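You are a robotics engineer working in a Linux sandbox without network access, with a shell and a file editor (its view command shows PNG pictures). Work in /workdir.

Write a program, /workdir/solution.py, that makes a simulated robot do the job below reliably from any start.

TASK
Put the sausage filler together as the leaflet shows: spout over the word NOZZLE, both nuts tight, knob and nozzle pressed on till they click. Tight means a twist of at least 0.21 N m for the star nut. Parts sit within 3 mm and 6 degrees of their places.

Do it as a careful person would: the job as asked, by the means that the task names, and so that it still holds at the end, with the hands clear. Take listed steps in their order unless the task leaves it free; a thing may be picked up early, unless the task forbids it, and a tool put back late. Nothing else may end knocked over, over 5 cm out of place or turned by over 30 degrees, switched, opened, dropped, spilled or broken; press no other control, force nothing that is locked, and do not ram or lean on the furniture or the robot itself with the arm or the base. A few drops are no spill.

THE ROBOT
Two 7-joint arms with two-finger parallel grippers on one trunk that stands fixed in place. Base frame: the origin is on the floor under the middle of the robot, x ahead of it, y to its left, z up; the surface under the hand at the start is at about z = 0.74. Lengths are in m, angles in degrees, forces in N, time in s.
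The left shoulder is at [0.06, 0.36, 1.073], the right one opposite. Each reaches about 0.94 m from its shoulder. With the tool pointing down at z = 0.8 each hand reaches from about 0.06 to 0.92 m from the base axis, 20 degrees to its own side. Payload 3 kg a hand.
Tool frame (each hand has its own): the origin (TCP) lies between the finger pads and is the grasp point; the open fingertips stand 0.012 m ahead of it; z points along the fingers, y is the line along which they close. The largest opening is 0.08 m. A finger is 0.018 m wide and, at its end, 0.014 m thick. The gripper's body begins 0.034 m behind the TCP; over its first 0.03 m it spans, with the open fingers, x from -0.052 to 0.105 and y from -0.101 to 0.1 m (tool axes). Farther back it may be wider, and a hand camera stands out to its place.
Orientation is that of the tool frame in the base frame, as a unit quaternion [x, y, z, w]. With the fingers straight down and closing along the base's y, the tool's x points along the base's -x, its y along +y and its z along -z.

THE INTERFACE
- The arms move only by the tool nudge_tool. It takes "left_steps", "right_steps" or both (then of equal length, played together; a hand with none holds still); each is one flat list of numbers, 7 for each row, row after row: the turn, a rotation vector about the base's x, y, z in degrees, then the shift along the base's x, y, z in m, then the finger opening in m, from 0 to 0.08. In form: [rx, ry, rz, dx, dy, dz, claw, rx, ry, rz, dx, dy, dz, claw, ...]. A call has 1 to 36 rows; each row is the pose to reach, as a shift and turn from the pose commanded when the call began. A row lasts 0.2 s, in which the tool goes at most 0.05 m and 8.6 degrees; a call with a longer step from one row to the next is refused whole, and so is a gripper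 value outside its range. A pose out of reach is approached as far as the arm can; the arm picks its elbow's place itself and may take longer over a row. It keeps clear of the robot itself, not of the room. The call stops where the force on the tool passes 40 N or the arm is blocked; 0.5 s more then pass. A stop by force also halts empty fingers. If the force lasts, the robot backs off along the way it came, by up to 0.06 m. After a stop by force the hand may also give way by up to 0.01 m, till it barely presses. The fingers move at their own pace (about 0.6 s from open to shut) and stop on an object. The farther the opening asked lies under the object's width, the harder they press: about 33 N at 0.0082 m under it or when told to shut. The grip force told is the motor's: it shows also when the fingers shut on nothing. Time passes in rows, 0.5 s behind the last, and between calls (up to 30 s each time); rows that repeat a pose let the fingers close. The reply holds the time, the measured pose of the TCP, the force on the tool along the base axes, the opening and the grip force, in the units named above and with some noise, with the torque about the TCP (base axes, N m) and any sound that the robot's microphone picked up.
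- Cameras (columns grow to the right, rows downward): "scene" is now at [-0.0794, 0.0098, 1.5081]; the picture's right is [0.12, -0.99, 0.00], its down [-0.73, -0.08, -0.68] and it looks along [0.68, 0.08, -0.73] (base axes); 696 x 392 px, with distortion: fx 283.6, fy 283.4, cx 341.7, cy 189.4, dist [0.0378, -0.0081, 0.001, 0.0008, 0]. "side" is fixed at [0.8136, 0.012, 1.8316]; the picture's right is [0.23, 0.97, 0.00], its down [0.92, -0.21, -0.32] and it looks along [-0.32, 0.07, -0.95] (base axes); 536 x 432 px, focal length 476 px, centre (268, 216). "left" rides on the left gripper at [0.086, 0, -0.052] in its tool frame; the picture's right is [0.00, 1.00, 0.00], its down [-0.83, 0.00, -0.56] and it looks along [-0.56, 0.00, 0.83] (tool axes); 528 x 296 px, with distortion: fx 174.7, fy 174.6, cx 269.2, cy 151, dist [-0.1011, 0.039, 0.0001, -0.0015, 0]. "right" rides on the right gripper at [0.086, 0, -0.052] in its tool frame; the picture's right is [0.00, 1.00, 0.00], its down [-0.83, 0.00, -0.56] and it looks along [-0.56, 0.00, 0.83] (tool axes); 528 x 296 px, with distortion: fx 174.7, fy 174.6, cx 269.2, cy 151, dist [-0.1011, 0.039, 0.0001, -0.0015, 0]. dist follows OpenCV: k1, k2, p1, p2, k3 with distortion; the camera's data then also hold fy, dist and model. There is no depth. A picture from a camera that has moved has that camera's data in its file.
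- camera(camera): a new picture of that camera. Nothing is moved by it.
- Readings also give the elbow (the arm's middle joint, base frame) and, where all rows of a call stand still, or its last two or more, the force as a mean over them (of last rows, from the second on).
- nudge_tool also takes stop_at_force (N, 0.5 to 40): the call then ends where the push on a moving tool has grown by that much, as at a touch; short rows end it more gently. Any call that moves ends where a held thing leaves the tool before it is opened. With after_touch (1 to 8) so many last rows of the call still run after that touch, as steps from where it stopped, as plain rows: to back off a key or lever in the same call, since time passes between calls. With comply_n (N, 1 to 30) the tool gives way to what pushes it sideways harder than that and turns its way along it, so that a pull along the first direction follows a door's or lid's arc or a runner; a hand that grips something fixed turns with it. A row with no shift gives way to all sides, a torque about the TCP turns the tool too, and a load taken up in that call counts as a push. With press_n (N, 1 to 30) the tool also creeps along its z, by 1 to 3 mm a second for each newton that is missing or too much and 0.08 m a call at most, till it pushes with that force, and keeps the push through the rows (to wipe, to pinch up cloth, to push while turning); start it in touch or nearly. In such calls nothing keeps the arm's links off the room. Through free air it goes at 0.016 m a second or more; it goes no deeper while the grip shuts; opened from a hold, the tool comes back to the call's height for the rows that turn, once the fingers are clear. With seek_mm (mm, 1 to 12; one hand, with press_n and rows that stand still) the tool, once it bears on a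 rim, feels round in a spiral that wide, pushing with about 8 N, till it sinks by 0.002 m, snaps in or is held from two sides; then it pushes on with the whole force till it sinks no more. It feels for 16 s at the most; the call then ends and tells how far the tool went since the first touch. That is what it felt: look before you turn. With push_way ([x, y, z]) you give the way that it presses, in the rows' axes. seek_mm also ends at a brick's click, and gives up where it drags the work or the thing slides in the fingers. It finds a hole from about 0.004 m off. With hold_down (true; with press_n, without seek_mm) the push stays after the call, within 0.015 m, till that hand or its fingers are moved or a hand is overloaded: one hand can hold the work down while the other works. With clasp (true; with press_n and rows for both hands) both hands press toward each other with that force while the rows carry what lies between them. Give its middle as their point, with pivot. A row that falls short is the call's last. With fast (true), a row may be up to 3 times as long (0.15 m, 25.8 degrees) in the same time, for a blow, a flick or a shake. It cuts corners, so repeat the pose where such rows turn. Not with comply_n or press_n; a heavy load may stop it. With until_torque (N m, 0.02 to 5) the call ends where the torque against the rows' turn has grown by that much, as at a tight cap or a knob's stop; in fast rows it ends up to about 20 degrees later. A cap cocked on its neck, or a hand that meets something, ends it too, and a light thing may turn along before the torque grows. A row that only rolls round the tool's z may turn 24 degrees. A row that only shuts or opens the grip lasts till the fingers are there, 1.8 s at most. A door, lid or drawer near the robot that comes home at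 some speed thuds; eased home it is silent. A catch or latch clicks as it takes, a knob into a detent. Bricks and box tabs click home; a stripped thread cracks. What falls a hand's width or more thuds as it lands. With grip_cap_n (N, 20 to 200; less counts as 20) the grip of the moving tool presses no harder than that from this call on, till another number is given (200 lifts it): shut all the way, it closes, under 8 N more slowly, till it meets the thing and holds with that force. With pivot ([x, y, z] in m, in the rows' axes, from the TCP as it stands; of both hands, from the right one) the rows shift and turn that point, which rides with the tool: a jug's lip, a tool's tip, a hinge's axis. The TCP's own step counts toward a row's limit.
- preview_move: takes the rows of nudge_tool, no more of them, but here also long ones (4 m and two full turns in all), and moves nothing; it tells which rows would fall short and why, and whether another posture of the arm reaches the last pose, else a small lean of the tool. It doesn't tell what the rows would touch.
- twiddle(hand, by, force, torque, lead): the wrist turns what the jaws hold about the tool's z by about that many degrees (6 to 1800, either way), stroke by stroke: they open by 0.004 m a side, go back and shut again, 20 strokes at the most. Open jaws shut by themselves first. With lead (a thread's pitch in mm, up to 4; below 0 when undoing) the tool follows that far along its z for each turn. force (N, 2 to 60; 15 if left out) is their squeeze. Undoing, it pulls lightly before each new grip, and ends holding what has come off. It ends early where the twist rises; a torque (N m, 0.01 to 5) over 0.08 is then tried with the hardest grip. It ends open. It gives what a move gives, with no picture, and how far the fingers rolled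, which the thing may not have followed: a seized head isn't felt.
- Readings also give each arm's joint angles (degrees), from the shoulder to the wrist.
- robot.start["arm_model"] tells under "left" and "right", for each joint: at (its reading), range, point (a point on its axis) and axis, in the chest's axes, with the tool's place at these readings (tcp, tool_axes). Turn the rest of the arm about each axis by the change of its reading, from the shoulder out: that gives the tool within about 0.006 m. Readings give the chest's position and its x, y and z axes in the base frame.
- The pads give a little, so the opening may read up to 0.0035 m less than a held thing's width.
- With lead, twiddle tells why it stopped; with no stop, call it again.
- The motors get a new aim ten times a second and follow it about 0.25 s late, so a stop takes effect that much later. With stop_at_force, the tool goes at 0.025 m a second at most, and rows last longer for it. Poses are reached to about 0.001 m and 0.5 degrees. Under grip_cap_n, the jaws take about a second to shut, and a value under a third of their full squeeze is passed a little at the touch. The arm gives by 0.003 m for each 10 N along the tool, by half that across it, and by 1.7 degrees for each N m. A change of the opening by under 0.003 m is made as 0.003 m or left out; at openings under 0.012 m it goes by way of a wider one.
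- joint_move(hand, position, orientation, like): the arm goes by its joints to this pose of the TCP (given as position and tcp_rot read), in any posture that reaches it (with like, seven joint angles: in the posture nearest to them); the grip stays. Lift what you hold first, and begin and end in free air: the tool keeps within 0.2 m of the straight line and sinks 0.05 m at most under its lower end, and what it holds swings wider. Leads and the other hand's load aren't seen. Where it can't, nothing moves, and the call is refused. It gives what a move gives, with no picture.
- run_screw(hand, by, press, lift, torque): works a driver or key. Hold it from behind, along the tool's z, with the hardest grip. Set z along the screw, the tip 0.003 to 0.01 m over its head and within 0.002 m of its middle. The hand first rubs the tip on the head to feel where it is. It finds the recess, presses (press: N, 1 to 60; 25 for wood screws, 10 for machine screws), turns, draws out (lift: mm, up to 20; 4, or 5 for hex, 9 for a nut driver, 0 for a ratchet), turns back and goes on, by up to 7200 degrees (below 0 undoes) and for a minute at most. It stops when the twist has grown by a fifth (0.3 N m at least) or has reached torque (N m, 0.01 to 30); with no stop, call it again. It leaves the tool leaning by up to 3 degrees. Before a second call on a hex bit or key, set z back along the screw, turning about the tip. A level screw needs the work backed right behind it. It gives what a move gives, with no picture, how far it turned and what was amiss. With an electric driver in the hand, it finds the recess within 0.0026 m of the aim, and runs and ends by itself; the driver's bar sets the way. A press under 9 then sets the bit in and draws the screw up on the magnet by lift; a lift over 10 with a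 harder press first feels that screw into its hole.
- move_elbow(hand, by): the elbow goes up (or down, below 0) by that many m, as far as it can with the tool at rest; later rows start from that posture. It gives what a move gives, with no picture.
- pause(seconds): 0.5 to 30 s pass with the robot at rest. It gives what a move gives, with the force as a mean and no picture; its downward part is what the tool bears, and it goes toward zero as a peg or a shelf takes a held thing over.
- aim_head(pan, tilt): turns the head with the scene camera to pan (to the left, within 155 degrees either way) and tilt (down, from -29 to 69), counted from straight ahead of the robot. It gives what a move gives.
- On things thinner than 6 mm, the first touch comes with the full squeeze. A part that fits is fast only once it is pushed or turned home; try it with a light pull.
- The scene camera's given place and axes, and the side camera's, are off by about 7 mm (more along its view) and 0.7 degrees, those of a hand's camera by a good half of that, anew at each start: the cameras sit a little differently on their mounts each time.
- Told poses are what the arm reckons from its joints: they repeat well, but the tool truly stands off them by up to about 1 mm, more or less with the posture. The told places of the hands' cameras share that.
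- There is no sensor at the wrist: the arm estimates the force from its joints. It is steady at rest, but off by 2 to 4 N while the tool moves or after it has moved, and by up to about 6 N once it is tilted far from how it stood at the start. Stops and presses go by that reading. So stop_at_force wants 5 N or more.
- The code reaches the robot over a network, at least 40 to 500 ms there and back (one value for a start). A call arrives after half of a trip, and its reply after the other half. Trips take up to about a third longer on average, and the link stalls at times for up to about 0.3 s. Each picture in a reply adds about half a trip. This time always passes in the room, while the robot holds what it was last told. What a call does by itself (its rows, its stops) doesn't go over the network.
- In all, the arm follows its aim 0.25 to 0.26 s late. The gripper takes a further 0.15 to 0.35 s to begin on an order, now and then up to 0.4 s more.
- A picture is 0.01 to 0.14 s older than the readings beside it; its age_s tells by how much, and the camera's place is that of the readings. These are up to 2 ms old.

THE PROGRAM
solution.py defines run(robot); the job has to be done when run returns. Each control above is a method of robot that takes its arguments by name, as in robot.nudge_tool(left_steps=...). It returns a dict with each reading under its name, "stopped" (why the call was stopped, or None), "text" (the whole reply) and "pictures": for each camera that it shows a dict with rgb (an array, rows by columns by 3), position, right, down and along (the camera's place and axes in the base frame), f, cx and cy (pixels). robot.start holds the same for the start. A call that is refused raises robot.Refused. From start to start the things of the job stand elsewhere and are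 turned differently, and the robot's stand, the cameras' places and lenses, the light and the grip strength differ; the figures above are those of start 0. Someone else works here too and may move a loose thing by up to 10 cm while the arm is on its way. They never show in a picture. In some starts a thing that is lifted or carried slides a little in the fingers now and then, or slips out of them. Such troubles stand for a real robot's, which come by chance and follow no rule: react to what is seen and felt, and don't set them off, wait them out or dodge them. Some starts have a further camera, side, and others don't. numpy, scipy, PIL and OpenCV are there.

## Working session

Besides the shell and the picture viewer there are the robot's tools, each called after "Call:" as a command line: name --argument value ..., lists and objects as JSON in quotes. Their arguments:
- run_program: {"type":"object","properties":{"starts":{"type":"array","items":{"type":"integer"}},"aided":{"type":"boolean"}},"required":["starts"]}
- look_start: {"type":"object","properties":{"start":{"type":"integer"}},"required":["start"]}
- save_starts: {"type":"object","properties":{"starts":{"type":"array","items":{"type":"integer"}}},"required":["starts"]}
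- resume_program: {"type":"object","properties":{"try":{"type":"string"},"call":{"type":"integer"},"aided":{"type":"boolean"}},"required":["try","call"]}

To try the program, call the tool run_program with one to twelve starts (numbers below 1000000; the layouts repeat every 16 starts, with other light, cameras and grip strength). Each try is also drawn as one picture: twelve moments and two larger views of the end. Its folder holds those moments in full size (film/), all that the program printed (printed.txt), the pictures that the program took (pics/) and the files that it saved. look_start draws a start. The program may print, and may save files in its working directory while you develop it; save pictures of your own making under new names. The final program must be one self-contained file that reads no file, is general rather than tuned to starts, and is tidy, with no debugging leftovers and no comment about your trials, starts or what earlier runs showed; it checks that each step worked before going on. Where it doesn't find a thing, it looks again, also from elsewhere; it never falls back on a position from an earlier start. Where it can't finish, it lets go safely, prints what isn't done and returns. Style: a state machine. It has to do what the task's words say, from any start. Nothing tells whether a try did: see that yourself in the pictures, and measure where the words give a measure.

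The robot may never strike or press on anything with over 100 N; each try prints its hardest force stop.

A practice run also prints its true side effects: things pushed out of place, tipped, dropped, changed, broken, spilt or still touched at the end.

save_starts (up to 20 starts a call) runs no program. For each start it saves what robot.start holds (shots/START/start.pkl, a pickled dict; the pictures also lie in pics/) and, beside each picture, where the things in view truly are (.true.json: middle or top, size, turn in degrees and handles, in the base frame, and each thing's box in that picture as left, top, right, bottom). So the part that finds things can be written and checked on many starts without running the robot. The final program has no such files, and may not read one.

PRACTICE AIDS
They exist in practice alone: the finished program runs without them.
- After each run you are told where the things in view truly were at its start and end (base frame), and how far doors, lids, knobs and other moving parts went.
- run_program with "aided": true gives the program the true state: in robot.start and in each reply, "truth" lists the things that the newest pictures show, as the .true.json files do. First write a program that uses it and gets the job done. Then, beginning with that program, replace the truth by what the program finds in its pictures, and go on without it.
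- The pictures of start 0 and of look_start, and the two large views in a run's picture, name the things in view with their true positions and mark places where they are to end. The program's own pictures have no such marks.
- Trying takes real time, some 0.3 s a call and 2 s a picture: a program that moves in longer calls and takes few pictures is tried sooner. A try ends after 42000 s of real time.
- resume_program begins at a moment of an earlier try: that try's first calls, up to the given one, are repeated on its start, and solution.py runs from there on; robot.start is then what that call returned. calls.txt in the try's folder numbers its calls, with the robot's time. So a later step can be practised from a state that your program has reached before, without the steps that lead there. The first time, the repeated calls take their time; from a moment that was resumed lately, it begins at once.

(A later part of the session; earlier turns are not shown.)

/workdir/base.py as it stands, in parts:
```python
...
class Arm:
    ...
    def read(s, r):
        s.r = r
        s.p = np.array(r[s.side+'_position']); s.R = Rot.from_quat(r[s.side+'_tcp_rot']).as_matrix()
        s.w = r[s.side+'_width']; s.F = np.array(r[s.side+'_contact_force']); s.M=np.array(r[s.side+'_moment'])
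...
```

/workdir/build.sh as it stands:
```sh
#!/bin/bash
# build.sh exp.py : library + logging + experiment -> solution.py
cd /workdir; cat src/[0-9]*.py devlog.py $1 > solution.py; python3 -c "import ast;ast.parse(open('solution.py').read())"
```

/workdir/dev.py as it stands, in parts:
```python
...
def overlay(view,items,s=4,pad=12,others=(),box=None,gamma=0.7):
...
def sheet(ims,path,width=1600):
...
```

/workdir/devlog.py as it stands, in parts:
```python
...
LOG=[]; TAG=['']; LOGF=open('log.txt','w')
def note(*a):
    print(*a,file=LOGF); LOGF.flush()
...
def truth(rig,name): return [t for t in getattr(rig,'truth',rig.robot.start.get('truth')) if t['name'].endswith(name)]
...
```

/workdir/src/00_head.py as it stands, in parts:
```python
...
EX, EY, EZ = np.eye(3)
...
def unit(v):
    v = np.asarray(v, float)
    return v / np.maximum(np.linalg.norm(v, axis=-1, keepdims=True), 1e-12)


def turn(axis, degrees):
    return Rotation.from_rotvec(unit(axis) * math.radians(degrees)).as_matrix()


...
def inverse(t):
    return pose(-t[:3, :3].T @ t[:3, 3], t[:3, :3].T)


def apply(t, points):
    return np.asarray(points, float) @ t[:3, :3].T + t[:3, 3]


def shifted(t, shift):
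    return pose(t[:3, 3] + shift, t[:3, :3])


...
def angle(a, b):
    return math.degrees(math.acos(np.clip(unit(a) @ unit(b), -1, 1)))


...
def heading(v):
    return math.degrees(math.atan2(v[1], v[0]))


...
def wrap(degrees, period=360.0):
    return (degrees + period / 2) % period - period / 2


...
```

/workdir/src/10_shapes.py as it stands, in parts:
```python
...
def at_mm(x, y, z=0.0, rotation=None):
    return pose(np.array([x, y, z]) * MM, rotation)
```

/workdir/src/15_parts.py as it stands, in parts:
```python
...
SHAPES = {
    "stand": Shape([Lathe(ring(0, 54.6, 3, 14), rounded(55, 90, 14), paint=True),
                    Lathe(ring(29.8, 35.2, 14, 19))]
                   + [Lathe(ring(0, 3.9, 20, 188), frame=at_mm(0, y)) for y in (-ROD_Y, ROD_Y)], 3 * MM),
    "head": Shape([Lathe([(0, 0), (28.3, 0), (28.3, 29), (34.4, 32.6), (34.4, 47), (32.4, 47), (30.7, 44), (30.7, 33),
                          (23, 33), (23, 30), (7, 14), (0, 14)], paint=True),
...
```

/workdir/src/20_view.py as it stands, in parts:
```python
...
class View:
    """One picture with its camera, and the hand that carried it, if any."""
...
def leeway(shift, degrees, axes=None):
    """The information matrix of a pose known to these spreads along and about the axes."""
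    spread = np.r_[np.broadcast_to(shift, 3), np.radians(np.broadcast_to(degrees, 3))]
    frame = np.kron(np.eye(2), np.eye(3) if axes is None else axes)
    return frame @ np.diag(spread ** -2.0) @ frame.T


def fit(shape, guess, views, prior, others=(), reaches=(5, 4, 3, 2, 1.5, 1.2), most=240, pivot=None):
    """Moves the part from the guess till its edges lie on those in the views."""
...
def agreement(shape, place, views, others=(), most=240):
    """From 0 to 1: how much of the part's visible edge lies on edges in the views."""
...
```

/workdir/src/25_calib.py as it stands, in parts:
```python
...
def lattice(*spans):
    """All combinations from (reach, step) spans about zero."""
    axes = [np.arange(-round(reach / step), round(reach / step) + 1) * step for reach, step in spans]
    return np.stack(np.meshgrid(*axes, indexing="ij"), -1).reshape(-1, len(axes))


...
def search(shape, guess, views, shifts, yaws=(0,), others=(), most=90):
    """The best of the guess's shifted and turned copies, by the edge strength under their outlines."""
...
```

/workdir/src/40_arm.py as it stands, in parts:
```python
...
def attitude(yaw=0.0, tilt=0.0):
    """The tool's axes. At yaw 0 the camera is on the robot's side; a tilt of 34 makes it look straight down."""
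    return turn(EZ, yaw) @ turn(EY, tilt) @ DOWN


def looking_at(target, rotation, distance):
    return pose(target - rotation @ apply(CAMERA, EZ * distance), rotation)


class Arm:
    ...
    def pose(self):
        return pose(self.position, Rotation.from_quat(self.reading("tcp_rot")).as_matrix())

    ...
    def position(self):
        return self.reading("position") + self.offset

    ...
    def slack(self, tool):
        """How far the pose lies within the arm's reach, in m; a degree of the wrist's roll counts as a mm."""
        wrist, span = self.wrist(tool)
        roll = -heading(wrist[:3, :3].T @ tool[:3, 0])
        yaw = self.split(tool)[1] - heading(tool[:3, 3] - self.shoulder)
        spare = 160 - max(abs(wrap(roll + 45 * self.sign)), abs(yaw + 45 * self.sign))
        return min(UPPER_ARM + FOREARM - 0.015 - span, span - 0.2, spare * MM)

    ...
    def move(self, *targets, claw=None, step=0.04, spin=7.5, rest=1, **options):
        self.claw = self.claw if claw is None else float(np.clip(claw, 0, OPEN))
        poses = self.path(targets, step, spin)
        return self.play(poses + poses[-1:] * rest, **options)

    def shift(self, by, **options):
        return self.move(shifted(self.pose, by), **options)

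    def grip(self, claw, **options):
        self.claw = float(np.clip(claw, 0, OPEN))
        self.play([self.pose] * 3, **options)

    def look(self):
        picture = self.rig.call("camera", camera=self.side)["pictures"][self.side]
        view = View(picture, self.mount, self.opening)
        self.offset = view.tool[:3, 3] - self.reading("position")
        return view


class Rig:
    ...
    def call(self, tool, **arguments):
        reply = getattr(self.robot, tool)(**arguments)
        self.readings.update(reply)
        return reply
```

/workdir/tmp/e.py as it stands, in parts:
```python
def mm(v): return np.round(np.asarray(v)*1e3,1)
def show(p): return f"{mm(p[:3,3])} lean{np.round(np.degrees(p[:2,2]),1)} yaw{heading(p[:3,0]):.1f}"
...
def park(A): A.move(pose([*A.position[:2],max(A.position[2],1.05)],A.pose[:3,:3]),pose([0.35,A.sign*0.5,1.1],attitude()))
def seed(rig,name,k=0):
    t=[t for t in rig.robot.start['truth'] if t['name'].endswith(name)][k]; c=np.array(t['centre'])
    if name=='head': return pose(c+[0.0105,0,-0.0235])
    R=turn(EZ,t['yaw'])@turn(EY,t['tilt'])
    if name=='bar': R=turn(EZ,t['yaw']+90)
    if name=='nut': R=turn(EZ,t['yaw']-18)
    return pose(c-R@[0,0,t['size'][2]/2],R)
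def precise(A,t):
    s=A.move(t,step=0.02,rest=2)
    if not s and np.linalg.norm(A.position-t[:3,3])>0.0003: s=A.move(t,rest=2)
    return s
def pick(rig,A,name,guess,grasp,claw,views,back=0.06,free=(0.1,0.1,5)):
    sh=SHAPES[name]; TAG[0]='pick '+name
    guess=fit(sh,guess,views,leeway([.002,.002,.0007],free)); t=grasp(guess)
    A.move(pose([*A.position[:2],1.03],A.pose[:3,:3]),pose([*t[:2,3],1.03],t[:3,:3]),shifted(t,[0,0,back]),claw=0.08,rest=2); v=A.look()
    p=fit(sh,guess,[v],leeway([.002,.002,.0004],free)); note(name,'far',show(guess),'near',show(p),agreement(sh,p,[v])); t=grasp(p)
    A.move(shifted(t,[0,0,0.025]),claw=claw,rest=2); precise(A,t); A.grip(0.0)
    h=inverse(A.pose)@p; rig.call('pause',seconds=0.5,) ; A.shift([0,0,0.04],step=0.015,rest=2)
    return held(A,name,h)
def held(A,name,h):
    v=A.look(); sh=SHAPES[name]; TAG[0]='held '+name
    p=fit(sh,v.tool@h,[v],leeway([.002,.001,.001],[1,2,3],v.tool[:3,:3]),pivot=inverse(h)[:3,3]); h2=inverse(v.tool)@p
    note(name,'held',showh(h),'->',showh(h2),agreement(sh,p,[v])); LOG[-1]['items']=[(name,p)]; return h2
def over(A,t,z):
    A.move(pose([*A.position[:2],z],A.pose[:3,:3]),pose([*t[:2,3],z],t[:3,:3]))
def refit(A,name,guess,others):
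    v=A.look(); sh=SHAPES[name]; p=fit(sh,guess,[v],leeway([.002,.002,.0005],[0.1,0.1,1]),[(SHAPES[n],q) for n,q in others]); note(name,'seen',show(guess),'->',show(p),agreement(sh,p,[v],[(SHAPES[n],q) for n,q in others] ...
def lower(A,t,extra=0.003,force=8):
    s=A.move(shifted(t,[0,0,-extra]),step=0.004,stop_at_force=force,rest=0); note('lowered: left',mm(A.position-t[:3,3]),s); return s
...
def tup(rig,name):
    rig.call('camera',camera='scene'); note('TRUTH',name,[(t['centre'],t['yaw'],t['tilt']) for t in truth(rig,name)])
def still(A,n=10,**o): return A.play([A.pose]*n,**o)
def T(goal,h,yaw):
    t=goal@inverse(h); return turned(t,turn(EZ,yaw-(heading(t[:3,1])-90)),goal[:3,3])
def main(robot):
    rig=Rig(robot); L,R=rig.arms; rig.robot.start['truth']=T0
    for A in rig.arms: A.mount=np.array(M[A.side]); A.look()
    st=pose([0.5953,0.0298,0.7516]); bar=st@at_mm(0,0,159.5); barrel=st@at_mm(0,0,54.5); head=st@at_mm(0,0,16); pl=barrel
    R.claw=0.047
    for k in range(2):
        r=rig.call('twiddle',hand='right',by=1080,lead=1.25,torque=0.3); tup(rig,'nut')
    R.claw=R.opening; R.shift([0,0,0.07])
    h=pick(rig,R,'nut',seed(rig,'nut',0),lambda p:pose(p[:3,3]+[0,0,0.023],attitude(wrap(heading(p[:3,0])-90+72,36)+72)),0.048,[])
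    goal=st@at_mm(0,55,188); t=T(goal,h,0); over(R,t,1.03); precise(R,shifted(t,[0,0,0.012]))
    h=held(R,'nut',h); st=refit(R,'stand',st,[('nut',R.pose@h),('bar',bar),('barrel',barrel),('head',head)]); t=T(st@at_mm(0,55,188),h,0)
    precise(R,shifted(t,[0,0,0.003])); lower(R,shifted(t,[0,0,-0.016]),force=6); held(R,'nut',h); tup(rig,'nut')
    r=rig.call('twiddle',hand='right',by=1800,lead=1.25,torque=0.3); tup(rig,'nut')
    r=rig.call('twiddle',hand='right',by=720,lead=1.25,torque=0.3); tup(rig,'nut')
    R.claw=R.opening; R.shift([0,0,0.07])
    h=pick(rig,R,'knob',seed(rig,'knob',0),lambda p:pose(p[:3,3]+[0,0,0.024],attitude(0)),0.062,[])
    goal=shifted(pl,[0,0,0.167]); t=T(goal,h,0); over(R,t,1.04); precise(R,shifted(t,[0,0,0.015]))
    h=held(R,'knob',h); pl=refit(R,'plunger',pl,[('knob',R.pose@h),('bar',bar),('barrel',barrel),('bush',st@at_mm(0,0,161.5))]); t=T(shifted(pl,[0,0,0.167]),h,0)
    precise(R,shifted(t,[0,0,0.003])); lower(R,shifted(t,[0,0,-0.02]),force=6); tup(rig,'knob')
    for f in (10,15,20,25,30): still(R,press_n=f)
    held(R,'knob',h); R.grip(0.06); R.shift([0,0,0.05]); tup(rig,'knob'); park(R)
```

```bash
cd /workdir && cat runs/009_start0/log.txt | grep -vE "camera|pause" | grep -E -B0 "TRUTH|seen|held|lowered|press|twid|stop_at|seek|far" | grep -v '^--' | cut -c1-420
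```

```text
#3 t466.6 twiddle r by=1080 lead=1.25 torque=0.3 p[0.595, -0.0258, 0.9467] F[-0.4, -1.3, -0.1] M[0.09, -0.12, 0.03] w0.0472 g0.1 fingers rolled: 1000.0 | strokes: 7
TRUTH nut [([0.598, -0.121, 0.763], -30.0, 0), ([0.595, -0.026, 0.935], 79.0, 0)]
#5 t545.5 twiddle r by=1080 lead=1.25 torque=0.3 p[0.5946, -0.0257, 0.9443] F[0.1, -0.9, 0.3] M[0.15, 0.11, 0.03] w0.0472 g0.1 fingers rolled: 727.0 | strokes: 7
TRUTH nut [([0.598, -0.121, 0.763], -30.0, 0), ([0.595, -0.026, 0.932], 19.0, 0)]
nut far [ 598. -121.  752.] lean[0. 0.] yaw-48.0 near [ 597.8 -123.3  751.8] lean[-0.  0.] yaw-48.1 0.6342651861781765
nut held [ 0.5 -0.3 23. ] ax[ 0.003  0.005 -1.   ] -> [ 0.2  0.  24.5] ax[-0.003  0.005 -1.   ] 0.5898516225983338
nut held [ 0.2  0.  24.5] ax[-0.003  0.005 -1.   ] -> [-0.6 -0.  24.9] ax[ 0.007  0.006 -1.   ] 0.5937728709116333
stand seen [595.3  29.8 751.6] lean[0. 0.] yaw0.0 -> [594.6  29.4 751.7] lean[-0.  0.] yaw-0.2 0.4629615364574802
#25 t577.7 nudge_t r stop_at_force=6 p[0.5945, 0.0857, 0.959] F[0.4, -2.3, -0.4] M[0.21, 0.05, 0.2] w0.03 g33.2 stopped in row 4 (right hand): TOUCH
lowered: left [ 0.   0.3 10.2] stopped in row 4 (right hand): the force on the tool changed by as much as was asked; the commanded pose now lies on the row's line, as far along as the tool got
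nut held [-0.6 -0.  24.9] ax[ 0.007  0.006 -1.   ] -> [-0.  -0.1 24.6] ax[ 0.004  0.006 -1.   ] 0.5525606587051022
TRUTH nut [([0.595, 0.086, 0.946], -108.0, 0), ([0.595, -0.026, 0.932], 20.0, 0)]
#28 t642.7 twiddle r by=1800 lead=1.25 torque=0.3 p[0.5956, 0.0852, 0.9662] F[1.4, -2.6, 0.6] M[0.26, 0.24, 0.19] w0.0465 g0.1 fingers rolled: 970.0 | strokes: 6
TRUTH nut [([0.595, 0.085, 0.945], 1.0, 7), ([0.595, -0.026, 0.932], 20.0, 0)]
#30 t699.7 twiddle r by=720 lead=1.25 torque=0.3 p[0.5972, 0.0861, 0.9732] F[-0.2, -1.6, 1.3] M[0.21, 0.07, 0.02] w0.0 g25.4 heard: thud | fingers rolled: 540.0 | strokes: 4 | stopped: the grip shut on nothing
TRUTH nut [([0.722, 0.083, 0.755], -92.0, 90), ([0.595, -0.026, 0.932], 20.0, 0)]
knob far [ 614. -391.  752.] lean[0. 0.] yaw55.0 near [ 612.7 -391.9  752. ] lean[-0. -0.] yaw55.1 0.5598946056668591
knob held [ 0.4  0.3 23.9] ax[ 0.    -0.006 -1.   ] -> [-1.   0.2 24. ] ax[ 0.04  -0.007 -0.999] 0.5879964096092838
knob held [-1.   0.2 24. ] ax[ 0.04  -0.007 -0.999] -> [-1.6  0.2 24.3] ax[ 0.047 -0.01  -0.999] 0.6282327351734468
plunger seen [595.3  29.8 806.1] lean[0. 0.] yaw0.0 -> [595.1  29.3 806.1] lean[-0. -0.] yaw0.0 0.5715806217390732
#49 t729.6 nudge_t r stop_at_force=6 p[0.5947, 0.0304, 0.9845] F[-0.4, -2.3, 1.2] M[0.1, 0.03, 0.16] w0.0426 g32.9 heard: snap | stopped in row 7 (right hand): TOUCH
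lowered: left [0.1 0.  6.9] stopped in row 7 (right hand): the force on the tool changed by as much as was asked; the commanded pose now lies on the row's line, as far along as the tool got
TRUTH knob [([0.596, 0.03, 0.976], 55.0, 1)]
#51 t732.8 nudge_t r press_n=10 p[0.5946, 0.0304, 0.9844] F[-2.5, -4.3, 10.2] M[0.08, 0.06, 0.15] w0.0426 g32.5 
#52 t735.5 nudge_t r press_n=15 p[0.5945, 0.0304, 0.9844] F[-1.5, -4.5, 14.9] M[0.03, 0.11, 0.16] w0.0426 g33.0 
#53 t738.2 nudge_t r press_n=20 p[0.5946, 0.0305, 0.9844] F[-2.9, -5.7, 20.0] M[-0.01, 0.12, 0.15] w0.0426 g32.5 
#54 t741.0 nudge_t r press_n=25 p[0.5952, 0.0302, 0.9806] F[-2.3, -6.2, 23.8] M[0.04, 0.09, 0.12] w0.0422 g32.4 
#55 t743.8 nudge_t r press_n=30 p[0.5952, 0.0305, 0.9804] F[-3.9, -7.5, 29.5] M[0.04, 0.07, 0.2] w0.0422 g33.0 
knob held [-1.6  0.2 24.3] ax[ 0.047 -0.01  -0.999] -> [-4.1  0.1 23.4] ax[ 0.056 -0.009 -0.998] 0.35085404142127635
TRUTH knob [([0.595, 0.028, 0.976], 55.0, 1)]
```

```bash
cd /workdir
python3 - <<'E'
s=open('/workdir/exp/m3.py').read()
a=s.index("    for k in range(2):\n        r=rig.call('twiddle'"); 
s=s[:a]+'''    R.claw=R.opening; n1=R.pose; R.shift([0,0,0.07])
    h=pick(rig,R,'nut',seed(rig,'nut',0),lambda p:pose(p[:3,3]+[0,0,0.023],attitude(wrap(heading(p[:3,0])-90+72,36)+72)),0.048,[])
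    goal=st@at_mm(0,55,188); t=T(goal,h,0); over(R,t,1.03); precise(R,shifted(t,[0,0,0.012]))
    h=held(R,'nut',h); st=refit(R,'stand',st,[('nut',R.pose@h),('bar',bar),('barrel',barrel),('head',head)]); t=T(st@at_mm(0,55,188),h,0)
    precise(R,shifted(t,[0,0,0.003])); lower(R,shifted(t,[0,0,-0.016]),force=6); held(R,'nut',h); tup(rig,'nut')
    def seen(y):
        v=R.look(); g=pose([*(st@at_mm(0,y))[:2,3],R.position[2]-0.023]); oth=[(SHAPES['bar'],bar)]
        g=search(SHAPES['nut'],g,[v],lattice((0,1),(0,1),(0.004,0.001)),range(0,72,6),oth); p=fit(SHAPES['nut'],g,[v],leeway([.0005,.0005,.003],[1,1,5]),oth); note('nut seen',show(p),agreement(SHAPES['nut'],p,[v],oth)); LOG[-1]['items']=[('nut',p),('bar',bar)]
        refit(R,'bar',bar,[('nut',p),('bush',st@at_mm(0,0,161.5))])
    for k in range(5):
        r=rig.call('twiddle',hand='right',by=360,lead=1.25,torque=0.3); tup(rig,'nut'); seen(55)
    note([k for k in r if not k.startswith(('left','right'))])
    R.claw=R.opening; n2=R.pose; R.shift([0,0,0.05]); over(R,n1,1.0); precise(R,n1); seen(-55)
    for k in range(5):
        r=rig.call('twiddle',hand='right',by=360,lead=1.25,torque=0.3); tup(rig,'nut'); seen(-55)
        if r['stopped']: break
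    tup(rig,'bar')
    R.claw=R.opening; n1=R.pose; R.shift([0,0,0.05]); over(R,n2,1.0); precise(R,n2)
    for k in range(3):
        r=rig.call('twiddle',hand='right',by=360,lead=1.25,torque=0.3); tup(rig,'nut'); seen(55)
        if r['stopped']: break
    tup(rig,'bar')
    R.claw=R.opening; R.shift([0,0,0.07])
    h=pick(rig,R,'knob',seed(rig,'knob',0),lambda p:pose(p[:3,3]+[0,0,0.022],attitude(0)),0.062,[])
    goal=shifted(pl,[0,0,0.167]); t=T(goal,h,0); over(R,t,1.04); precise(R,shifted(t,[0,0,0.015]))
    h=held(R,'knob',h); pl=refit(R,'plunger',pl,[('knob',R.pose@h),('bar',bar),('barrel',barrel),('bush',st@at_mm(0,0,161.5))]); t=T(shifted(pl,[0,0,0.167]),h,0)
    precise(R,shifted(t,[0,0,0.001]))
    for f in (5,8,12,16,20): still(R,n=20,press_n=f)
    held(R,'knob',h); R.grip(0.06); R.shift([0,0,0.05]); tup(rig,'knob'); park(R)
'''
open('/workdir/exp/m4.py','w').write(s)
E
cat exp/common.py exp/m4.py > tmp/e.py; ./build.sh tmp/e.py
```

```text
(no output)
```

Call:
resume_program --try "runs/008_start0" --call 199 --aided true

```text
start 0: the program ran to its end; ended at 821 s after 101 calls; force stops 0; side effects: none; picture: runs/010_start0/film.png
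truly, at the start (base frame, m): outlet head middle [0.599, 0.25, 0.775], turned -90.0 degrees; sealing ring middle [0.445, 0.25, 0.762], turned -90.0 degrees; filler barrel middle [0.562, 0.452, 0.804], turned 8.0 degrees; plunger middle [0.673, 0.441, 0.835], turned -85.0 degrees; cross bar middle [0.62, -0.25, 0.772], turned -90.0 degrees; guide bush middle [0.455, 0.078, 0.762], turned 57.0 degrees; star nut middle [0.598, -0.121, 0.763], turned -30.0 degrees; star nut middle [0.471, -0.075, 0.763], turned -2.0 degrees; plunger knob middle [0.614, -0.391, 0.767], turned 55.0 degrees; filling nozzle middle [0.445, -0.245, 0.763], turned -27.0 degrees; filler stand middle [0.595, 0.03, 0.846], turned -90.0 degrees; grey chopping board middle [0.535, 0.03, 0.753], turned -90.0 degrees; leaflet middle [0.839, -0.001, 0.873], turned -87.0 degrees
truly, at the end (base frame, m): outlet head middle [0.584, 0.03, 0.791], turned -88.0 degrees; filler barrel middle [0.595, 0.031, 0.859], turned 8.0 degrees; plunger middle [0.596, 0.03, 0.89], turned -84.0 degrees; cross bar middle [0.596, 0.03, 0.918], turned -90.0 degrees; guide bush middle [0.596, 0.031, 0.924], turned 57.0 degrees; star nut middle [0.595, 0.086, 0.935], turned 34.0 degrees; star nut middle [0.595, -0.026, 0.934], turned -114.0 degrees; plunger knob middle [0.596, 0.03, 0.975], turned 55.0 degrees; filling nozzle middle [0.447, -0.243, 0.763], turned 43.0 degrees; pepper pot middle [0.505, -0.655, 0.773], turned -90.0 degrees; salt pot middle [0.505, -0.735, 0.773], turned -90.0 degrees
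```

```bash
cd /workdir && cat runs/010_start0/log.txt | grep -vE "camera|pause" | grep -E -B0 "TRUTH|seen|held|lowered|press|twid|stop_at|seek|far|^\[" | grep -v '^--' | cut -c1-420
```

```text
nut far [ 598. -121.  752.] lean[0. 0.] yaw-48.0 near [ 597.6 -123.4  751.8] lean[-0.  0.] yaw-48.2 0.6367516078797176
nut held [ 0.1 -0.2 22.8] ax[-0.001  0.002 -1.   ] -> [-0.3  0.  24.2] ax[-0.008  0.005 -1.   ] 0.5887840041471947
nut held [-0.3  0.  24.2] ax[-0.008  0.005 -1.   ] -> [-1.2  0.  24.6] ax[ 0.003  0.006 -1.   ] 0.5747793274874948
stand seen [595.3  29.8 751.6] lean[0. 0.] yaw0.0 -> [594.8  29.3 751.7] lean[-0.  0.] yaw-0.3 0.4864974631024421
#20 t427.5 nudge_t r stop_at_force=6 p[0.5935, 0.0863, 0.9543] F[-0.4, -0.8, 0.7] M[0.09, 0.13, 0.24] w0.03 g32.9 stopped in row 6 (right hand): TOUCH
lowered: left [-0.1  0.8  5.7] stopped in row 6 (right hand): the force on the tool changed by as much as was asked; the commanded pose now lies on the row's line, as far along as the tool got
nut held [-1.2  0.  24.6] ax[ 0.003  0.006 -1.   ] -> [-1.2 -0.  24.6] ax[ 0.007  0.005 -1.   ] 0.5427285483293498
TRUTH nut [([0.595, 0.086, 0.942], -108.0, 0), ([0.595, -0.026, 0.938], 0.0, 0)]
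#23 t457.4 twiddle r by=360 lead=1.25 torque=0.3 p[0.5954, 0.0861, 0.9534] F[-0.3, -0.8, 1.1] M[-0.04, 0.02, 0.03] w0.0472 g0.1 fingers rolled: 360.0 | strokes: 3
TRUTH nut [([0.595, 0.086, 0.941], -108.0, 0), ([0.595, -0.026, 0.938], 0.0, 0)]
nut seen [594.8  84.9 928.3] lean[-0.2  0.2] yaw16.9 0.6169204514584925
bar seen [595.3  29.8 911.1] lean[0. 0.] yaw0.0 -> [596.3  29.2 910.5] lean[ 0. -0.] yaw-0.0 0.6247347653556425
#27 t489.0 twiddle r by=360 lead=1.25 torque=0.3 p[0.5945, 0.0862, 0.9515] F[0.0, -1.1, 1.2] M[0.1, 0.07, 0.12] w0.0472 g0.0 fingers rolled: 360.0 | strokes: 3
TRUTH nut [([0.595, 0.086, 0.94], -108.0, 0), ([0.595, -0.026, 0.938], 0.0, 0)]
nut seen [594.7  85.  927. ] lean[-0.2  0.2] yaw16.6 0.6155663100190508
bar seen [595.3  29.8 911.1] lean[0. 0.] yaw0.0 -> [596.2  29.4 910.5] lean[ 0. -0.] yaw0.0 0.6249108036018879
#31 t520.3 twiddle r by=360 lead=1.25 torque=0.3 p[0.5954, 0.086, 0.9498] F[-1.1, -0.8, 0.3] M[0.1, -0.05, 0.11] w0.0472 g0.1 fingers rolled: 360.0 | strokes: 3
TRUTH nut [([0.595, 0.086, 0.938], -108.0, 0), ([0.595, -0.026, 0.938], 0.0, 0)]
nut seen [594.7  85.1 925.8] lean[-0.3  0.4] yaw15.9 0.6211046525727664
bar seen [595.3  29.8 911.1] lean[0. 0.] yaw0.0 -> [596.3  29.5 910.6] lean[ 0. -0.] yaw0.0 0.6211656745256865
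#35 t551.6 twiddle r by=360 lead=1.25 torque=0.3 p[0.5953, 0.0863, 0.948] F[-1.1, -1.2, 0.5] M[0.1, 0.04, 0.0] w0.0472 g0.0 fingers rolled: 360.0 | strokes: 3
TRUTH nut [([0.595, 0.086, 0.937], -109.0, 0), ([0.595, -0.026, 0.938], 0.0, 0)]
nut seen [594.7  84.7 924.6] lean[-0.2  0.4] yaw15.9 0.603849612696621
bar seen [595.3  29.8 911.1] lean[0. 0.] yaw0.0 -> [596.4  29.1 910.5] lean[-0. -0.] yaw0.0 0.6154343671180452
#39 t582.5 twiddle r by=360 lead=1.25 torque=0.3 p[0.5954, 0.0862, 0.9471] F[-1.0, -0.7, 0.7] M[0.09, 0.0, 0.23] w0.0472 g0.0 fingers rolled: 360.0 | strokes: 3
TRUTH nut [([0.595, 0.086, 0.936], -109.0, 0), ([0.595, -0.026, 0.938], 0.0, 0)]
nut seen [594.6  84.9 923.3] lean[-0.4  0.3] yaw15.6 0.6107828217797714
bar seen [595.3  29.8 911.1] lean[0. 0.] yaw0.0 -> [596.1  29.3 910.6] lean[ 0. -0.] yaw0.1 0.6152810636360962
['stopped', 'text', 'time', 'chest position', 'chest axes', 'head pan, tilt', 'fingers rolled', 'strokes', 'truth', 'pictures']
nut seen [594.7 -27.  925.7] lean[-0.2 -0.1] yaw54.2 0.5978780392883993
bar seen [595.3  29.8 911.1] lean[0. 0.] yaw0.0 -> [596.3  29.8 910.2] lean[0. 0.] yaw0.0 0.5642396376279628
#49 t620.9 twiddle r by=360 lead=1.25 torque=0.3 p[0.5951, -0.0257, 0.9485] F[1.3, -0.4, 0.4] M[-0.06, 0.13, 0.15] w0.0472 g0.1 fingers rolled: 360.0 | strokes: 3
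TRUTH nut [([0.595, 0.086, 0.936], -109.0, 0), ([0.595, -0.026, 0.937], 0.0, 0)]
nut seen [594.7 -27.  924.7] lean[-0.3 -0.1] yaw54.5 0.6041953168207579
bar seen [595.3  29.8 911.1] lean[0. 0.] yaw0.0 -> [596.4  30.  910.2] lean[0. 0.] yaw0.2 0.583963540287319
#53 t652.2 twiddle r by=360 lead=1.25 torque=0.3 p[0.5954, -0.0258, 0.9472] F[-0.7, -2.2, 0.5] M[0.16, -0.16, -0.07] w0.0472 g0.0 fingers rolled: 360.0 | strokes: 3
TRUTH nut [([0.595, 0.086, 0.936], -109.0, 0), ([0.595, -0.026, 0.936], 0.0, 0)]
nut seen [594.7 -26.9 923.5] lean[-0.3 -0.1] yaw54.5 0.6159090158906594
bar seen [595.3  29.8 911.1] lean[0. 0.] yaw0.0 -> [596.4  30.1 910.2] lean[-0.  0.] yaw0.1 0.5807788189973532
#57 t683.5 twiddle r by=360 lead=1.25 torque=0.3 p[0.5952, -0.0258, 0.946] F[0.6, -1.6, 0.7] M[0.1, 0.28, 0.14] w0.0472 g0.0 fingers rolled: 360.0 | strokes: 3
TRUTH nut [([0.595, 0.086, 0.936], -109.0, 0), ([0.595, -0.026, 0.935], -1.0, 0)]
nut seen [594.7 -27.  922.2] lean[-0.2 -0.2] yaw54.0 0.6173623549439701
bar seen [595.3  29.8 911.1] lean[0. 0.] yaw0.0 -> [596.5  29.8 910.3] lean[0. 0.] yaw0.1 0.5900984019706349
#61 t717.8 twiddle r by=360 lead=1.25 torque=0.3 p[0.595, -0.0258, 0.9458] F[2.3, -1.6, 0.1] M[0.17, 0.32, 0.04] w0.0469 g0.0 fingers rolled: 86.0 | strokes: 4 | stopped: the twist at the wrist rose to the torque asked for
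TRUTH nut [([0.595, 0.086, 0.936], -106.0, 0), ([0.595, -0.026, 0.934], -114.0, 0)]
nut seen [594.8 -26.5 921.1] lean[ 0.1 -1.2] yaw11.9 0.5212984269962396
bar seen [595.3  29.8 911.1] lean[0. 0.] yaw0.0 -> [595.2  29.1 910.8] lean[ 0. -0.] yaw0.3 0.5102919274940471
TRUTH bar [([0.595, 0.03, 0.918], -90.0, 1)]
#70 t759.1 twiddle r by=360 lead=1.25 torque=0.3 p[0.5946, 0.0863, 0.9467] F[1.2, -1.6, 0.1] M[0.12, 0.18, 0.08] w0.0469 g0.0 fingers rolled: 181.0 | strokes: 3 | stopped: the twist at the wrist rose to the torque asked for
TRUTH nut [([0.595, 0.086, 0.935], 34.0, 0), ([0.595, -0.026, 0.934], -114.0, 0)]
nut seen [594.7  84.9 922.5] lean[-0.4  0.3] yaw14.9 0.6216649763070682
bar seen [595.3  29.8 911.1] lean[0. 0.] yaw0.0 -> [596.6  28.6 910.4] lean[-0. -0.] yaw-0.4 0.5940733240834735
TRUTH bar [([0.596, 0.03, 0.918], -90.0, 0)]
knob far [ 614. -391.  752.] lean[0. 0.] yaw55.0 near [ 612.7 -391.8  752. ] lean[-0. -0.] yaw54.7 0.5515766035477238
knob held [-0.2 -0.8 22.3] ax[-0.002 -0.    -1.   ] -> [-1.1 -0.  22.7] ax[ 0.044 -0.003 -0.999] 0.5757348183036517
knob held [-1.1 -0.  22.7] ax[ 0.044 -0.003 -0.999] -> [-1.7  0.1 23. ] ax[ 0.05  -0.005 -0.999] 0.6321021640330491
plunger seen [595.3  29.8 806.1] lean[0. 0.] yaw0.0 -> [595.5  29.1 806.1] lean[ 0. -0.] yaw0.0 0.5815674105963217
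#92 t792.8 nudge_t r press_n=5 p[0.5947, 0.0306, 0.9848] F[-0.1, -2.8, 5.0] M[0.29, 0.01, 0.29] w0.0422 g33.0 
#93 t797.6 nudge_t r press_n=8 p[0.5943, 0.0309, 0.9832] F[-0.3, -1.2, 8.6] M[0.22, -0.11, 0.31] w0.0422 g32.7 heard: snap
#94 t802.4 nudge_t r press_n=12 p[0.5944, 0.0309, 0.9831] F[-0.9, -1.8, 12.2] M[0.18, -0.07, 0.32] w0.0422 g32.9 
#95 t807.1 nudge_t r press_n=16 p[0.5943, 0.0311, 0.9831] F[-2.0, -2.8, 17.0] M[0.13, -0.03, 0.31] w0.0422 g32.7 
#96 t812.0 nudge_t r press_n=20 p[0.5949, 0.0311, 0.9827] F[-2.8, -3.5, 20.7] M[0.15, -0.03, 0.32] w0.0422 g33.2 
knob held [-1.7  0.1 23. ] ax[ 0.05  -0.005 -0.999] -> [-2.3 -0.1 22.7] ax[ 0.082 -0.004 -0.997] 0.6374518578864832
TRUTH knob [([0.596, 0.03, 0.975], 55.0, 0)]
```

```bash
cd /workdir
tail -2 runs/010_start0/calls.txt; python3 - <<'E'
s=open('/workdir/exp/m3.py').read()
a=s.index("    R.claw=0.047"); 
s=s[:a]+'''    tup(rig,'nozzle'); t=truth(rig,'nozzle')[0]; note(t)
    sh=SHAPES['nozzle']; c=np.array(t['centre']); vs=[]
    for yaw in (0,60):
        R.move(looking_at(c,attitude(yaw,15),0.2),claw=0.08,rest=2); vs.append(R.look())
    best=None
    for hd in range(0,360,10):
        Rm=turn(EZ,hd)@turn(EY,95); g=pose(c-Rm@[0,0,0.0425],Rm); p=fit(sh,g,vs,leeway([.003,.003,.001],[2,2,6])); a=agreement(sh,p,vs)
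        if best is None or a>best[0]: best=(a,p)
    p=best[1]; ax=p[:3,2]; note('nozzle',best[0],mm(p[:3,3]),ax)
    yaw=wrap(heading(ax)+180-45)+45
    Rm=attitude(yaw,-29); t=pose(apply(p,[0,0,0.024])-Rm[:,2]*0.004,Rm); note('yaw',yaw,R.slack(t))
    R.move(shifted(t,[0,0,0.08]),claw=0.044); precise(R,shifted(t,[0,0,0.02])); lower(R,t,extra=0,force=6); R.grip(0); h=inverse(R.pose)@p; R.shift([0,0,0.04],step=0.015,rest=2)
    h=held(R,'nozzle',h)
    def goal(out):
        g=head@at_mm(-38-out,0,19); ax=h[:3,2]; side=unit(EY-ax*ax[1])
        Rt=np.array([-g[:3,0],g[:3,1],np.cross(-g[:3,0],g[:3,1])]).T@np.array([ax,side,np.cross(ax,side)])
        return pose(g[:3,3]-Rt@h[:3,3],Rt)
    t=goal(45); R.move(shifted(R.pose,[0,0,0.04]),shifted(t,[0,0,0.06]),t,rest=2); note('tilt',angle(t[:3,2],-EZ))
    for out in (45,24):
        precise(R,goal(out)); h=held(R,'nozzle',h); v=R.look(); oth=[(SHAPES['nozzle'],R.pose@h),(SHAPES['barrel'],barrel)]
        head2=fit(SHAPES['head'],head,[v],leeway([.0005,.002,.001],[0.1,0.1,3]),oth); note('head',show(head2),agreement(SHAPES['head'],head2,[v],oth)); head=head2; LOG[-1]['items']=[('head',head),('nozzle',R.pose@h)]
    precise(R,goal(20)); precise(R,goal(19)); way=[float(x) for x in head[:3,0]]
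    s=R.move(goal(2),step=0.003,stop_at_force=6,rest=0); note('left',mm(R.position-goal(0)[:3,3])); tup(rig,'stand'); tup(rig,'nozzle')
    for f in (5,8,11,14,18,22,26):
        still(R,n=10,press_n=f,push_way=way); note('left',mm(R.position-goal(0)[:3,3])); tup(rig,'stand'); tup(rig,'nozzle')
        if R.position[0]>goal(-6)[0,3]: break
    held(R,'nozzle',h); R.grip(0.04); R.shift([-0.02,0,0.05]); park(R); tup(rig,'nozzle')
'''
open('/workdir/exp/m5.py','w').write(s)
E
cat exp/common.py exp/m5.py > tmp/e.py; ./build.sh tmp/e.py
```

```text
299 816.6 s camera
300 820.9 s nudge_tool
```

Call:
resume_program --try "runs/010_start0" --call 300 --aided true

```text
start 0: the program ran to its end; ended at 895 s after 54 calls; force stops 0; side effects: none; picture: runs/011_start0/film.png
truly, at the start (base frame, m): outlet head middle [0.599, 0.25, 0.775], turned -90.0 degrees; sealing ring middle [0.445, 0.25, 0.762], turned -90.0 degrees; filler barrel middle [0.562, 0.452, 0.804], turned 8.0 degrees; plunger middle [0.673, 0.441, 0.835], turned -85.0 degrees; cross bar middle [0.62, -0.25, 0.772], turned -90.0 degrees; guide bush middle [0.455, 0.078, 0.762], turned 57.0 degrees; star nut middle [0.598, -0.121, 0.763], turned -30.0 degrees; star nut middle [0.471, -0.075, 0.763], turned -2.0 degrees; plunger knob middle [0.614, -0.391, 0.767], turned 55.0 degrees; filling nozzle middle [0.445, -0.245, 0.763], turned -27.0 degrees; filler stand middle [0.595, 0.03, 0.846], turned -90.0 degrees; grey chopping board middle [0.535, 0.03, 0.753], turned -90.0 degrees; leaflet middle [0.839, -0.001, 0.873], turned -87.0 degrees
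truly, at the end (base frame, m): outlet head middle [0.603, 0.033, 0.791], turned -89.0 degrees; filler barrel middle [0.614, 0.033, 0.859], turned 7.0 degrees; plunger middle [0.614, 0.032, 0.89], turned -85.0 degrees; cross bar middle [0.614, 0.032, 0.918], turned -92.0 degrees; guide bush middle [0.614, 0.032, 0.924], turned 56.0 degrees; star nut middle [0.615, 0.088, 0.935], turned 33.0 degrees; star nut middle [0.612, -0.024, 0.934], turned -115.0 degrees; plunger knob middle [0.614, 0.032, 0.975], turned 54.0 degrees; filling nozzle middle [0.531, 0.032, 0.785], turned -88.0 degrees; pepper pot middle [0.505, -0.655, 0.773], turned -90.0 degrees; salt pot middle [0.505, -0.735, 0.773], turned -90.0 degrees
```

```bash
cd /workdir && cat runs/011_start0/log.txt | grep -vE "camera|pause" | cut -c1-300; cat runs/011_start0/printed.txt | tail
```

```text
TRUTH nozzle [([0.447, -0.243, 0.763], 43.0, 95)]
{'name': 'filling nozzle', 'centre': [0.447, -0.243, 0.763], 'size': [0.026, 0.026, 0.085], 'yaw': 43.0, 'tilt': 95, 'foot_top_z': [0.743, 0.783]}
#4 t824.9 nudge_t r  p[0.4516, -0.2407, 0.8792] F[0.5, -3.0, 0.7] M[0.26, -0.03, -0.02] w0.0799 g0.0 
#6 t828.3 nudge_t r  p[0.449, -0.2389, 0.8795] F[0.6, -2.3, 0.5] M[0.21, 0.0, 0.05] w0.0799 g0.1 
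nozzle 0.6611868770015312 [ 409.6 -223.6  765.3] [ 0.8761 -0.4766 -0.073 ]
yaw 151.45469271203956 0.04788302039274788
#8 t833.5 nudge_t r  p[0.432, -0.2343, 0.8471] F[-0.2, -1.4, 0.5] M[0.28, -0.01, 0.02] w0.0439 g0.2 
#9 t835.2 nudge_t r  p[0.4317, -0.2351, 0.7877] F[-0.5, -2.1, 1.1] M[0.14, -0.18, -0.23] w0.0439 g0.0 
#10 t836.6 nudge_t r  p[0.4328, -0.2349, 0.7873] F[-0.9, -1.4, 1.2] M[0.05, -0.22, -0.2] w0.0439 g0.1 
#11 t838.5 nudge_t r stop_at_force=6 p[0.4325, -0.2343, 0.7673] F[-0.9, -2.5, 1.5] M[0.23, -0.24, -0.08] w0.0439 g0.0 
lowered: left [0.2 0.4 0.1] None
#12 t840.2 nudge_t r  p[0.4325, -0.2343, 0.7673] F[-0.7, -2.3, 1.0] M[0.22, -0.23, -0.08] w0.0248 g32.7 
#13 t842.0 nudge_t r  p[0.4322, -0.2343, 0.8068] F[-1.0, -1.1, 0.6] M[0.08, -0.18, -0.2] w0.0248 g33.4 
nozzle held [-21.7   0.4  14.2] ax[ 0.906  0.002 -0.423] -> [-19.6  -0.3  13.4] ax[ 0.908  0.013 -0.419] 0.6869965031748806
#15 t848.1 nudge_t r  p[0.4869, 0.0199, 0.8513] F[1.2, -2.2, 0.1] M[-0.02, 0.21, 0.21] w0.0248 g33.3 
#16 t849.9 nudge_t r  p[0.4882, 0.0305, 0.7904] F[0.3, -2.6, 0.1] M[0.08, 0.09, 0.32] w0.0248 g33.1 
tilt 24.771230743530474
#17 t851.2 nudge_t r  p[0.488, 0.0316, 0.7915] F[1.0, -1.9, -0.9] M[0.07, 0.13, 0.22] w0.0248 g32.8 
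#18 t852.5 nudge_t r  p[0.4888, 0.0304, 0.7911] F[0.0, -1.4, 0.0] M[0.02, 0.03, 0.16] w0.0248 g32.8 
nozzle held [-19.6  -0.3  13.4] ax[ 0.908  0.013 -0.419] -> [-19.6  -0.7  13.2] ax[ 0.909  0.017 -0.417] 0.5477623387811166
head [595.3  29.9 767.2] lean[-0. -0.] yaw-0.0 0.43321091222251407
#21 t854.8 nudge_t r  p[0.5093, 0.0312, 0.7893] F[0.6, -2.2, 0.1] M[-0.06, 0.22, 0.28] w0.0248 g33.5 
#22 t856.1 nudge_t r  p[0.5102, 0.0315, 0.7905] F[0.6, -2.6, -0.1] M[0.08, 0.17, 0.3] w0.0248 g33.1 
nozzle held [-19.6  -0.7  13.2] ax[ 0.909  0.017 -0.417] -> [-19.5  -0.5  13.4] ax[ 0.908  0.015 -0.419] 0.5518576901516979
head [595.3  29.1 767. ] lean[-0. -0.] yaw-0.7 0.4601067229805188
#25 t858.3 nudge_t r  p[0.5135, 0.0321, 0.7905] F[-1.9, -1.6, 0.2] M[-0.1, 0.05, 0.22] w0.0248 g33.1 
#26 t859.6 nudge_t r  p[0.514, 0.0314, 0.7909] F[-3.8, -0.7, 0.1] M[-0.13, 0.12, 0.27] w0.0248 g33.3 
#27 t861.0 nudge_t r  p[0.5151, 0.0309, 0.7894] F[-0.7, -1.6, -0.2] M[-0.15, 0.08, 0.38] w0.0248 g33.3 
#28 t862.3 nudge_t r  p[0.5149, 0.0313, 0.7899] F[0.1, -1.8, 0.0] M[-0.12, 0.17, 0.35] w0.0248 g33.1 
#29 t863.5 nudge_t r stop_at_force=6 p[0.5156, 0.0312, 0.7895] F[0.1, -2.3, 0.0] M[-0.08, 0.27, 0.3] w0.0248 g32.7 stopped in row 2 (right hand): TOUCH
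left [-18.2   0.1  -0.6]
TRUTH stand [([0.595, 0.03, 0.846], -90.0, 0)]
TRUTH nozzle [([0.499, 0.032, 0.788], -80.0, 87)]
#32 t867.0 nudge_t r press_n=5 push_way=[ 1.    -0.012  0.   ] p[0.5172, 0.0298, 0.7891] F[-4.7, -4.3, 0.8] M[-0.29, 0.31, 0.07] w0.0248 g33.1 
left [-16.6  -1.3  -1. ]
TRUTH stand [([0.595, 0.03, 0.846], -90.0, 0)]
TRUTH nozzle [([0.5, 0.031, 0.788], -80.0, 87)]
#35 t870.5 nudge_t r press_n=8 push_way=[ 1.    -0.012  0.   ] p[0.5215, 0.0296, 0.7891] F[-5.1, -3.7, -0.1] M[-0.37, 0.18, 0.14] w0.0248 g33.2 
left [-12.3  -1.5  -1. ]
TRUTH stand [([0.595, 0.03, 0.846], -90.0, 0)]
TRUTH nozzle [([0.505, 0.031, 0.789], -72.0, 84)]
#38 t873.9 nudge_t r press_n=11 push_way=[ 1.    -0.012  0.   ] p[0.5248, 0.0293, 0.7892] F[-10.9, -6.3, 2.7] M[-0.28, 0.11, 0.14] w0.0248 g32.5 
left [-9.  -1.8 -0.9]
TRUTH stand [([0.595, 0.03, 0.846], -90.0, 0)]
TRUTH nozzle [([0.508, 0.03, 0.789], -72.0, 84)]
#41 t877.3 nudge_t r press_n=14 push_way=[ 1.    -0.012  0.   ] p[0.5261, 0.0294, 0.7889] F[-15.0, -6.5, 2.8] M[-0.31, 0.14, 0.13] w0.0248 g33.5 
left [-7.7 -1.7 -1.2]
TRUTH stand [([0.595, 0.03, 0.846], -90.0, 0)]
TRUTH nozzle [([0.509, 0.03, 0.788], -75.0, 85)]
#44 t880.8 nudge_t r press_n=18 push_way=[ 1.    -0.012  0.   ] p[0.5316, 0.0308, 0.7884] F[-13.4, -5.5, -0.3] M[-0.24, 0.16, 0.19] w0.0248 g32.8 
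left [-2.2 -0.3 -1.7]
TRUTH stand [([0.599, 0.032, 0.846], -90.0, 0)]
TRUTH nozzle [([0.514, 0.031, 0.786], -84.0, 88)]
#47 t884.3 nudge_t r press_n=22 push_way=[ 1.    -0.012  0.   ] p[0.5496, 0.0321, 0.7881] F[-6.1, 0.4, -7.1] M[-0.11, 0.25, 0.23] w0.0248 g33.1 heard: snap
left [15.8  1.  -2. ]
TRUTH stand [([0.613, 0.032, 0.846], -91.0, 0)]
TRUTH nozzle [([0.531, 0.032, 0.785], -87.0, 89)]
nozzle held [-19.5  -0.5  13.4] ax[ 0.908  0.015 -0.419] -> [-21.3  -0.3  13.8] ax[ 0.911  0.011 -0.412] 0.37684647054706916
#51 t888.0 nudge_t r  p[0.5497, 0.0321, 0.7881] F[0.3, -1.9, -0.7] M[-0.22, 0.13, 0.2] w0.0396 g0.1 
#52 t889.3 nudge_t r  p[0.5335, 0.0313, 0.8398] F[0.2, -2.0, 1.2] M[0.15, 0.16, 0.24] w0.0396 g0.0 
#53 t894.6 nudge_t r  p[0.3497, -0.4991, 1.1003] F[-0.7, -2.4, 0.2] M[0.19, 0.05, 0.19] w0.0396 g0.0 
TRUTH nozzle [([0.531, 0.032, 0.785], -88.0, 89)]
```

```bash
cd /workdir
cat >> dev.py <<'E'
def load(run): return pickle.load(open(glob.glob(f'/workdir/runs/{run}*/log.pkl')[0],'rb'))
def V(e): return View(e['pic'],e['mount'],e['opening'])
E
python3 - <<'E'
exec(open('/workdir/dev.py').read())
L=load('011'); ims=[]
for i,e in enumerate(L):
    if 'items' in e:
        v=V(e); ims.append(overlay(v,[(SHAPES[n],p) for n,p in e['items']],s=390)); 
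ims=[ims[i] for i in (0,2,4,5)]
ims.append(cv2.resize(V(L[3]).rgb[::-1,::-1,::-1],None,fx=1.4,fy=1.4)); ims.append(cv2.resize(V([e for e in L if 'items' in e][2]).rgb[::-1,::-1,::-1],None,fx=1.4,fy=1.4))
sheet(ims,'tmp/a.png',1500)
E
```

```text
(no output)
```

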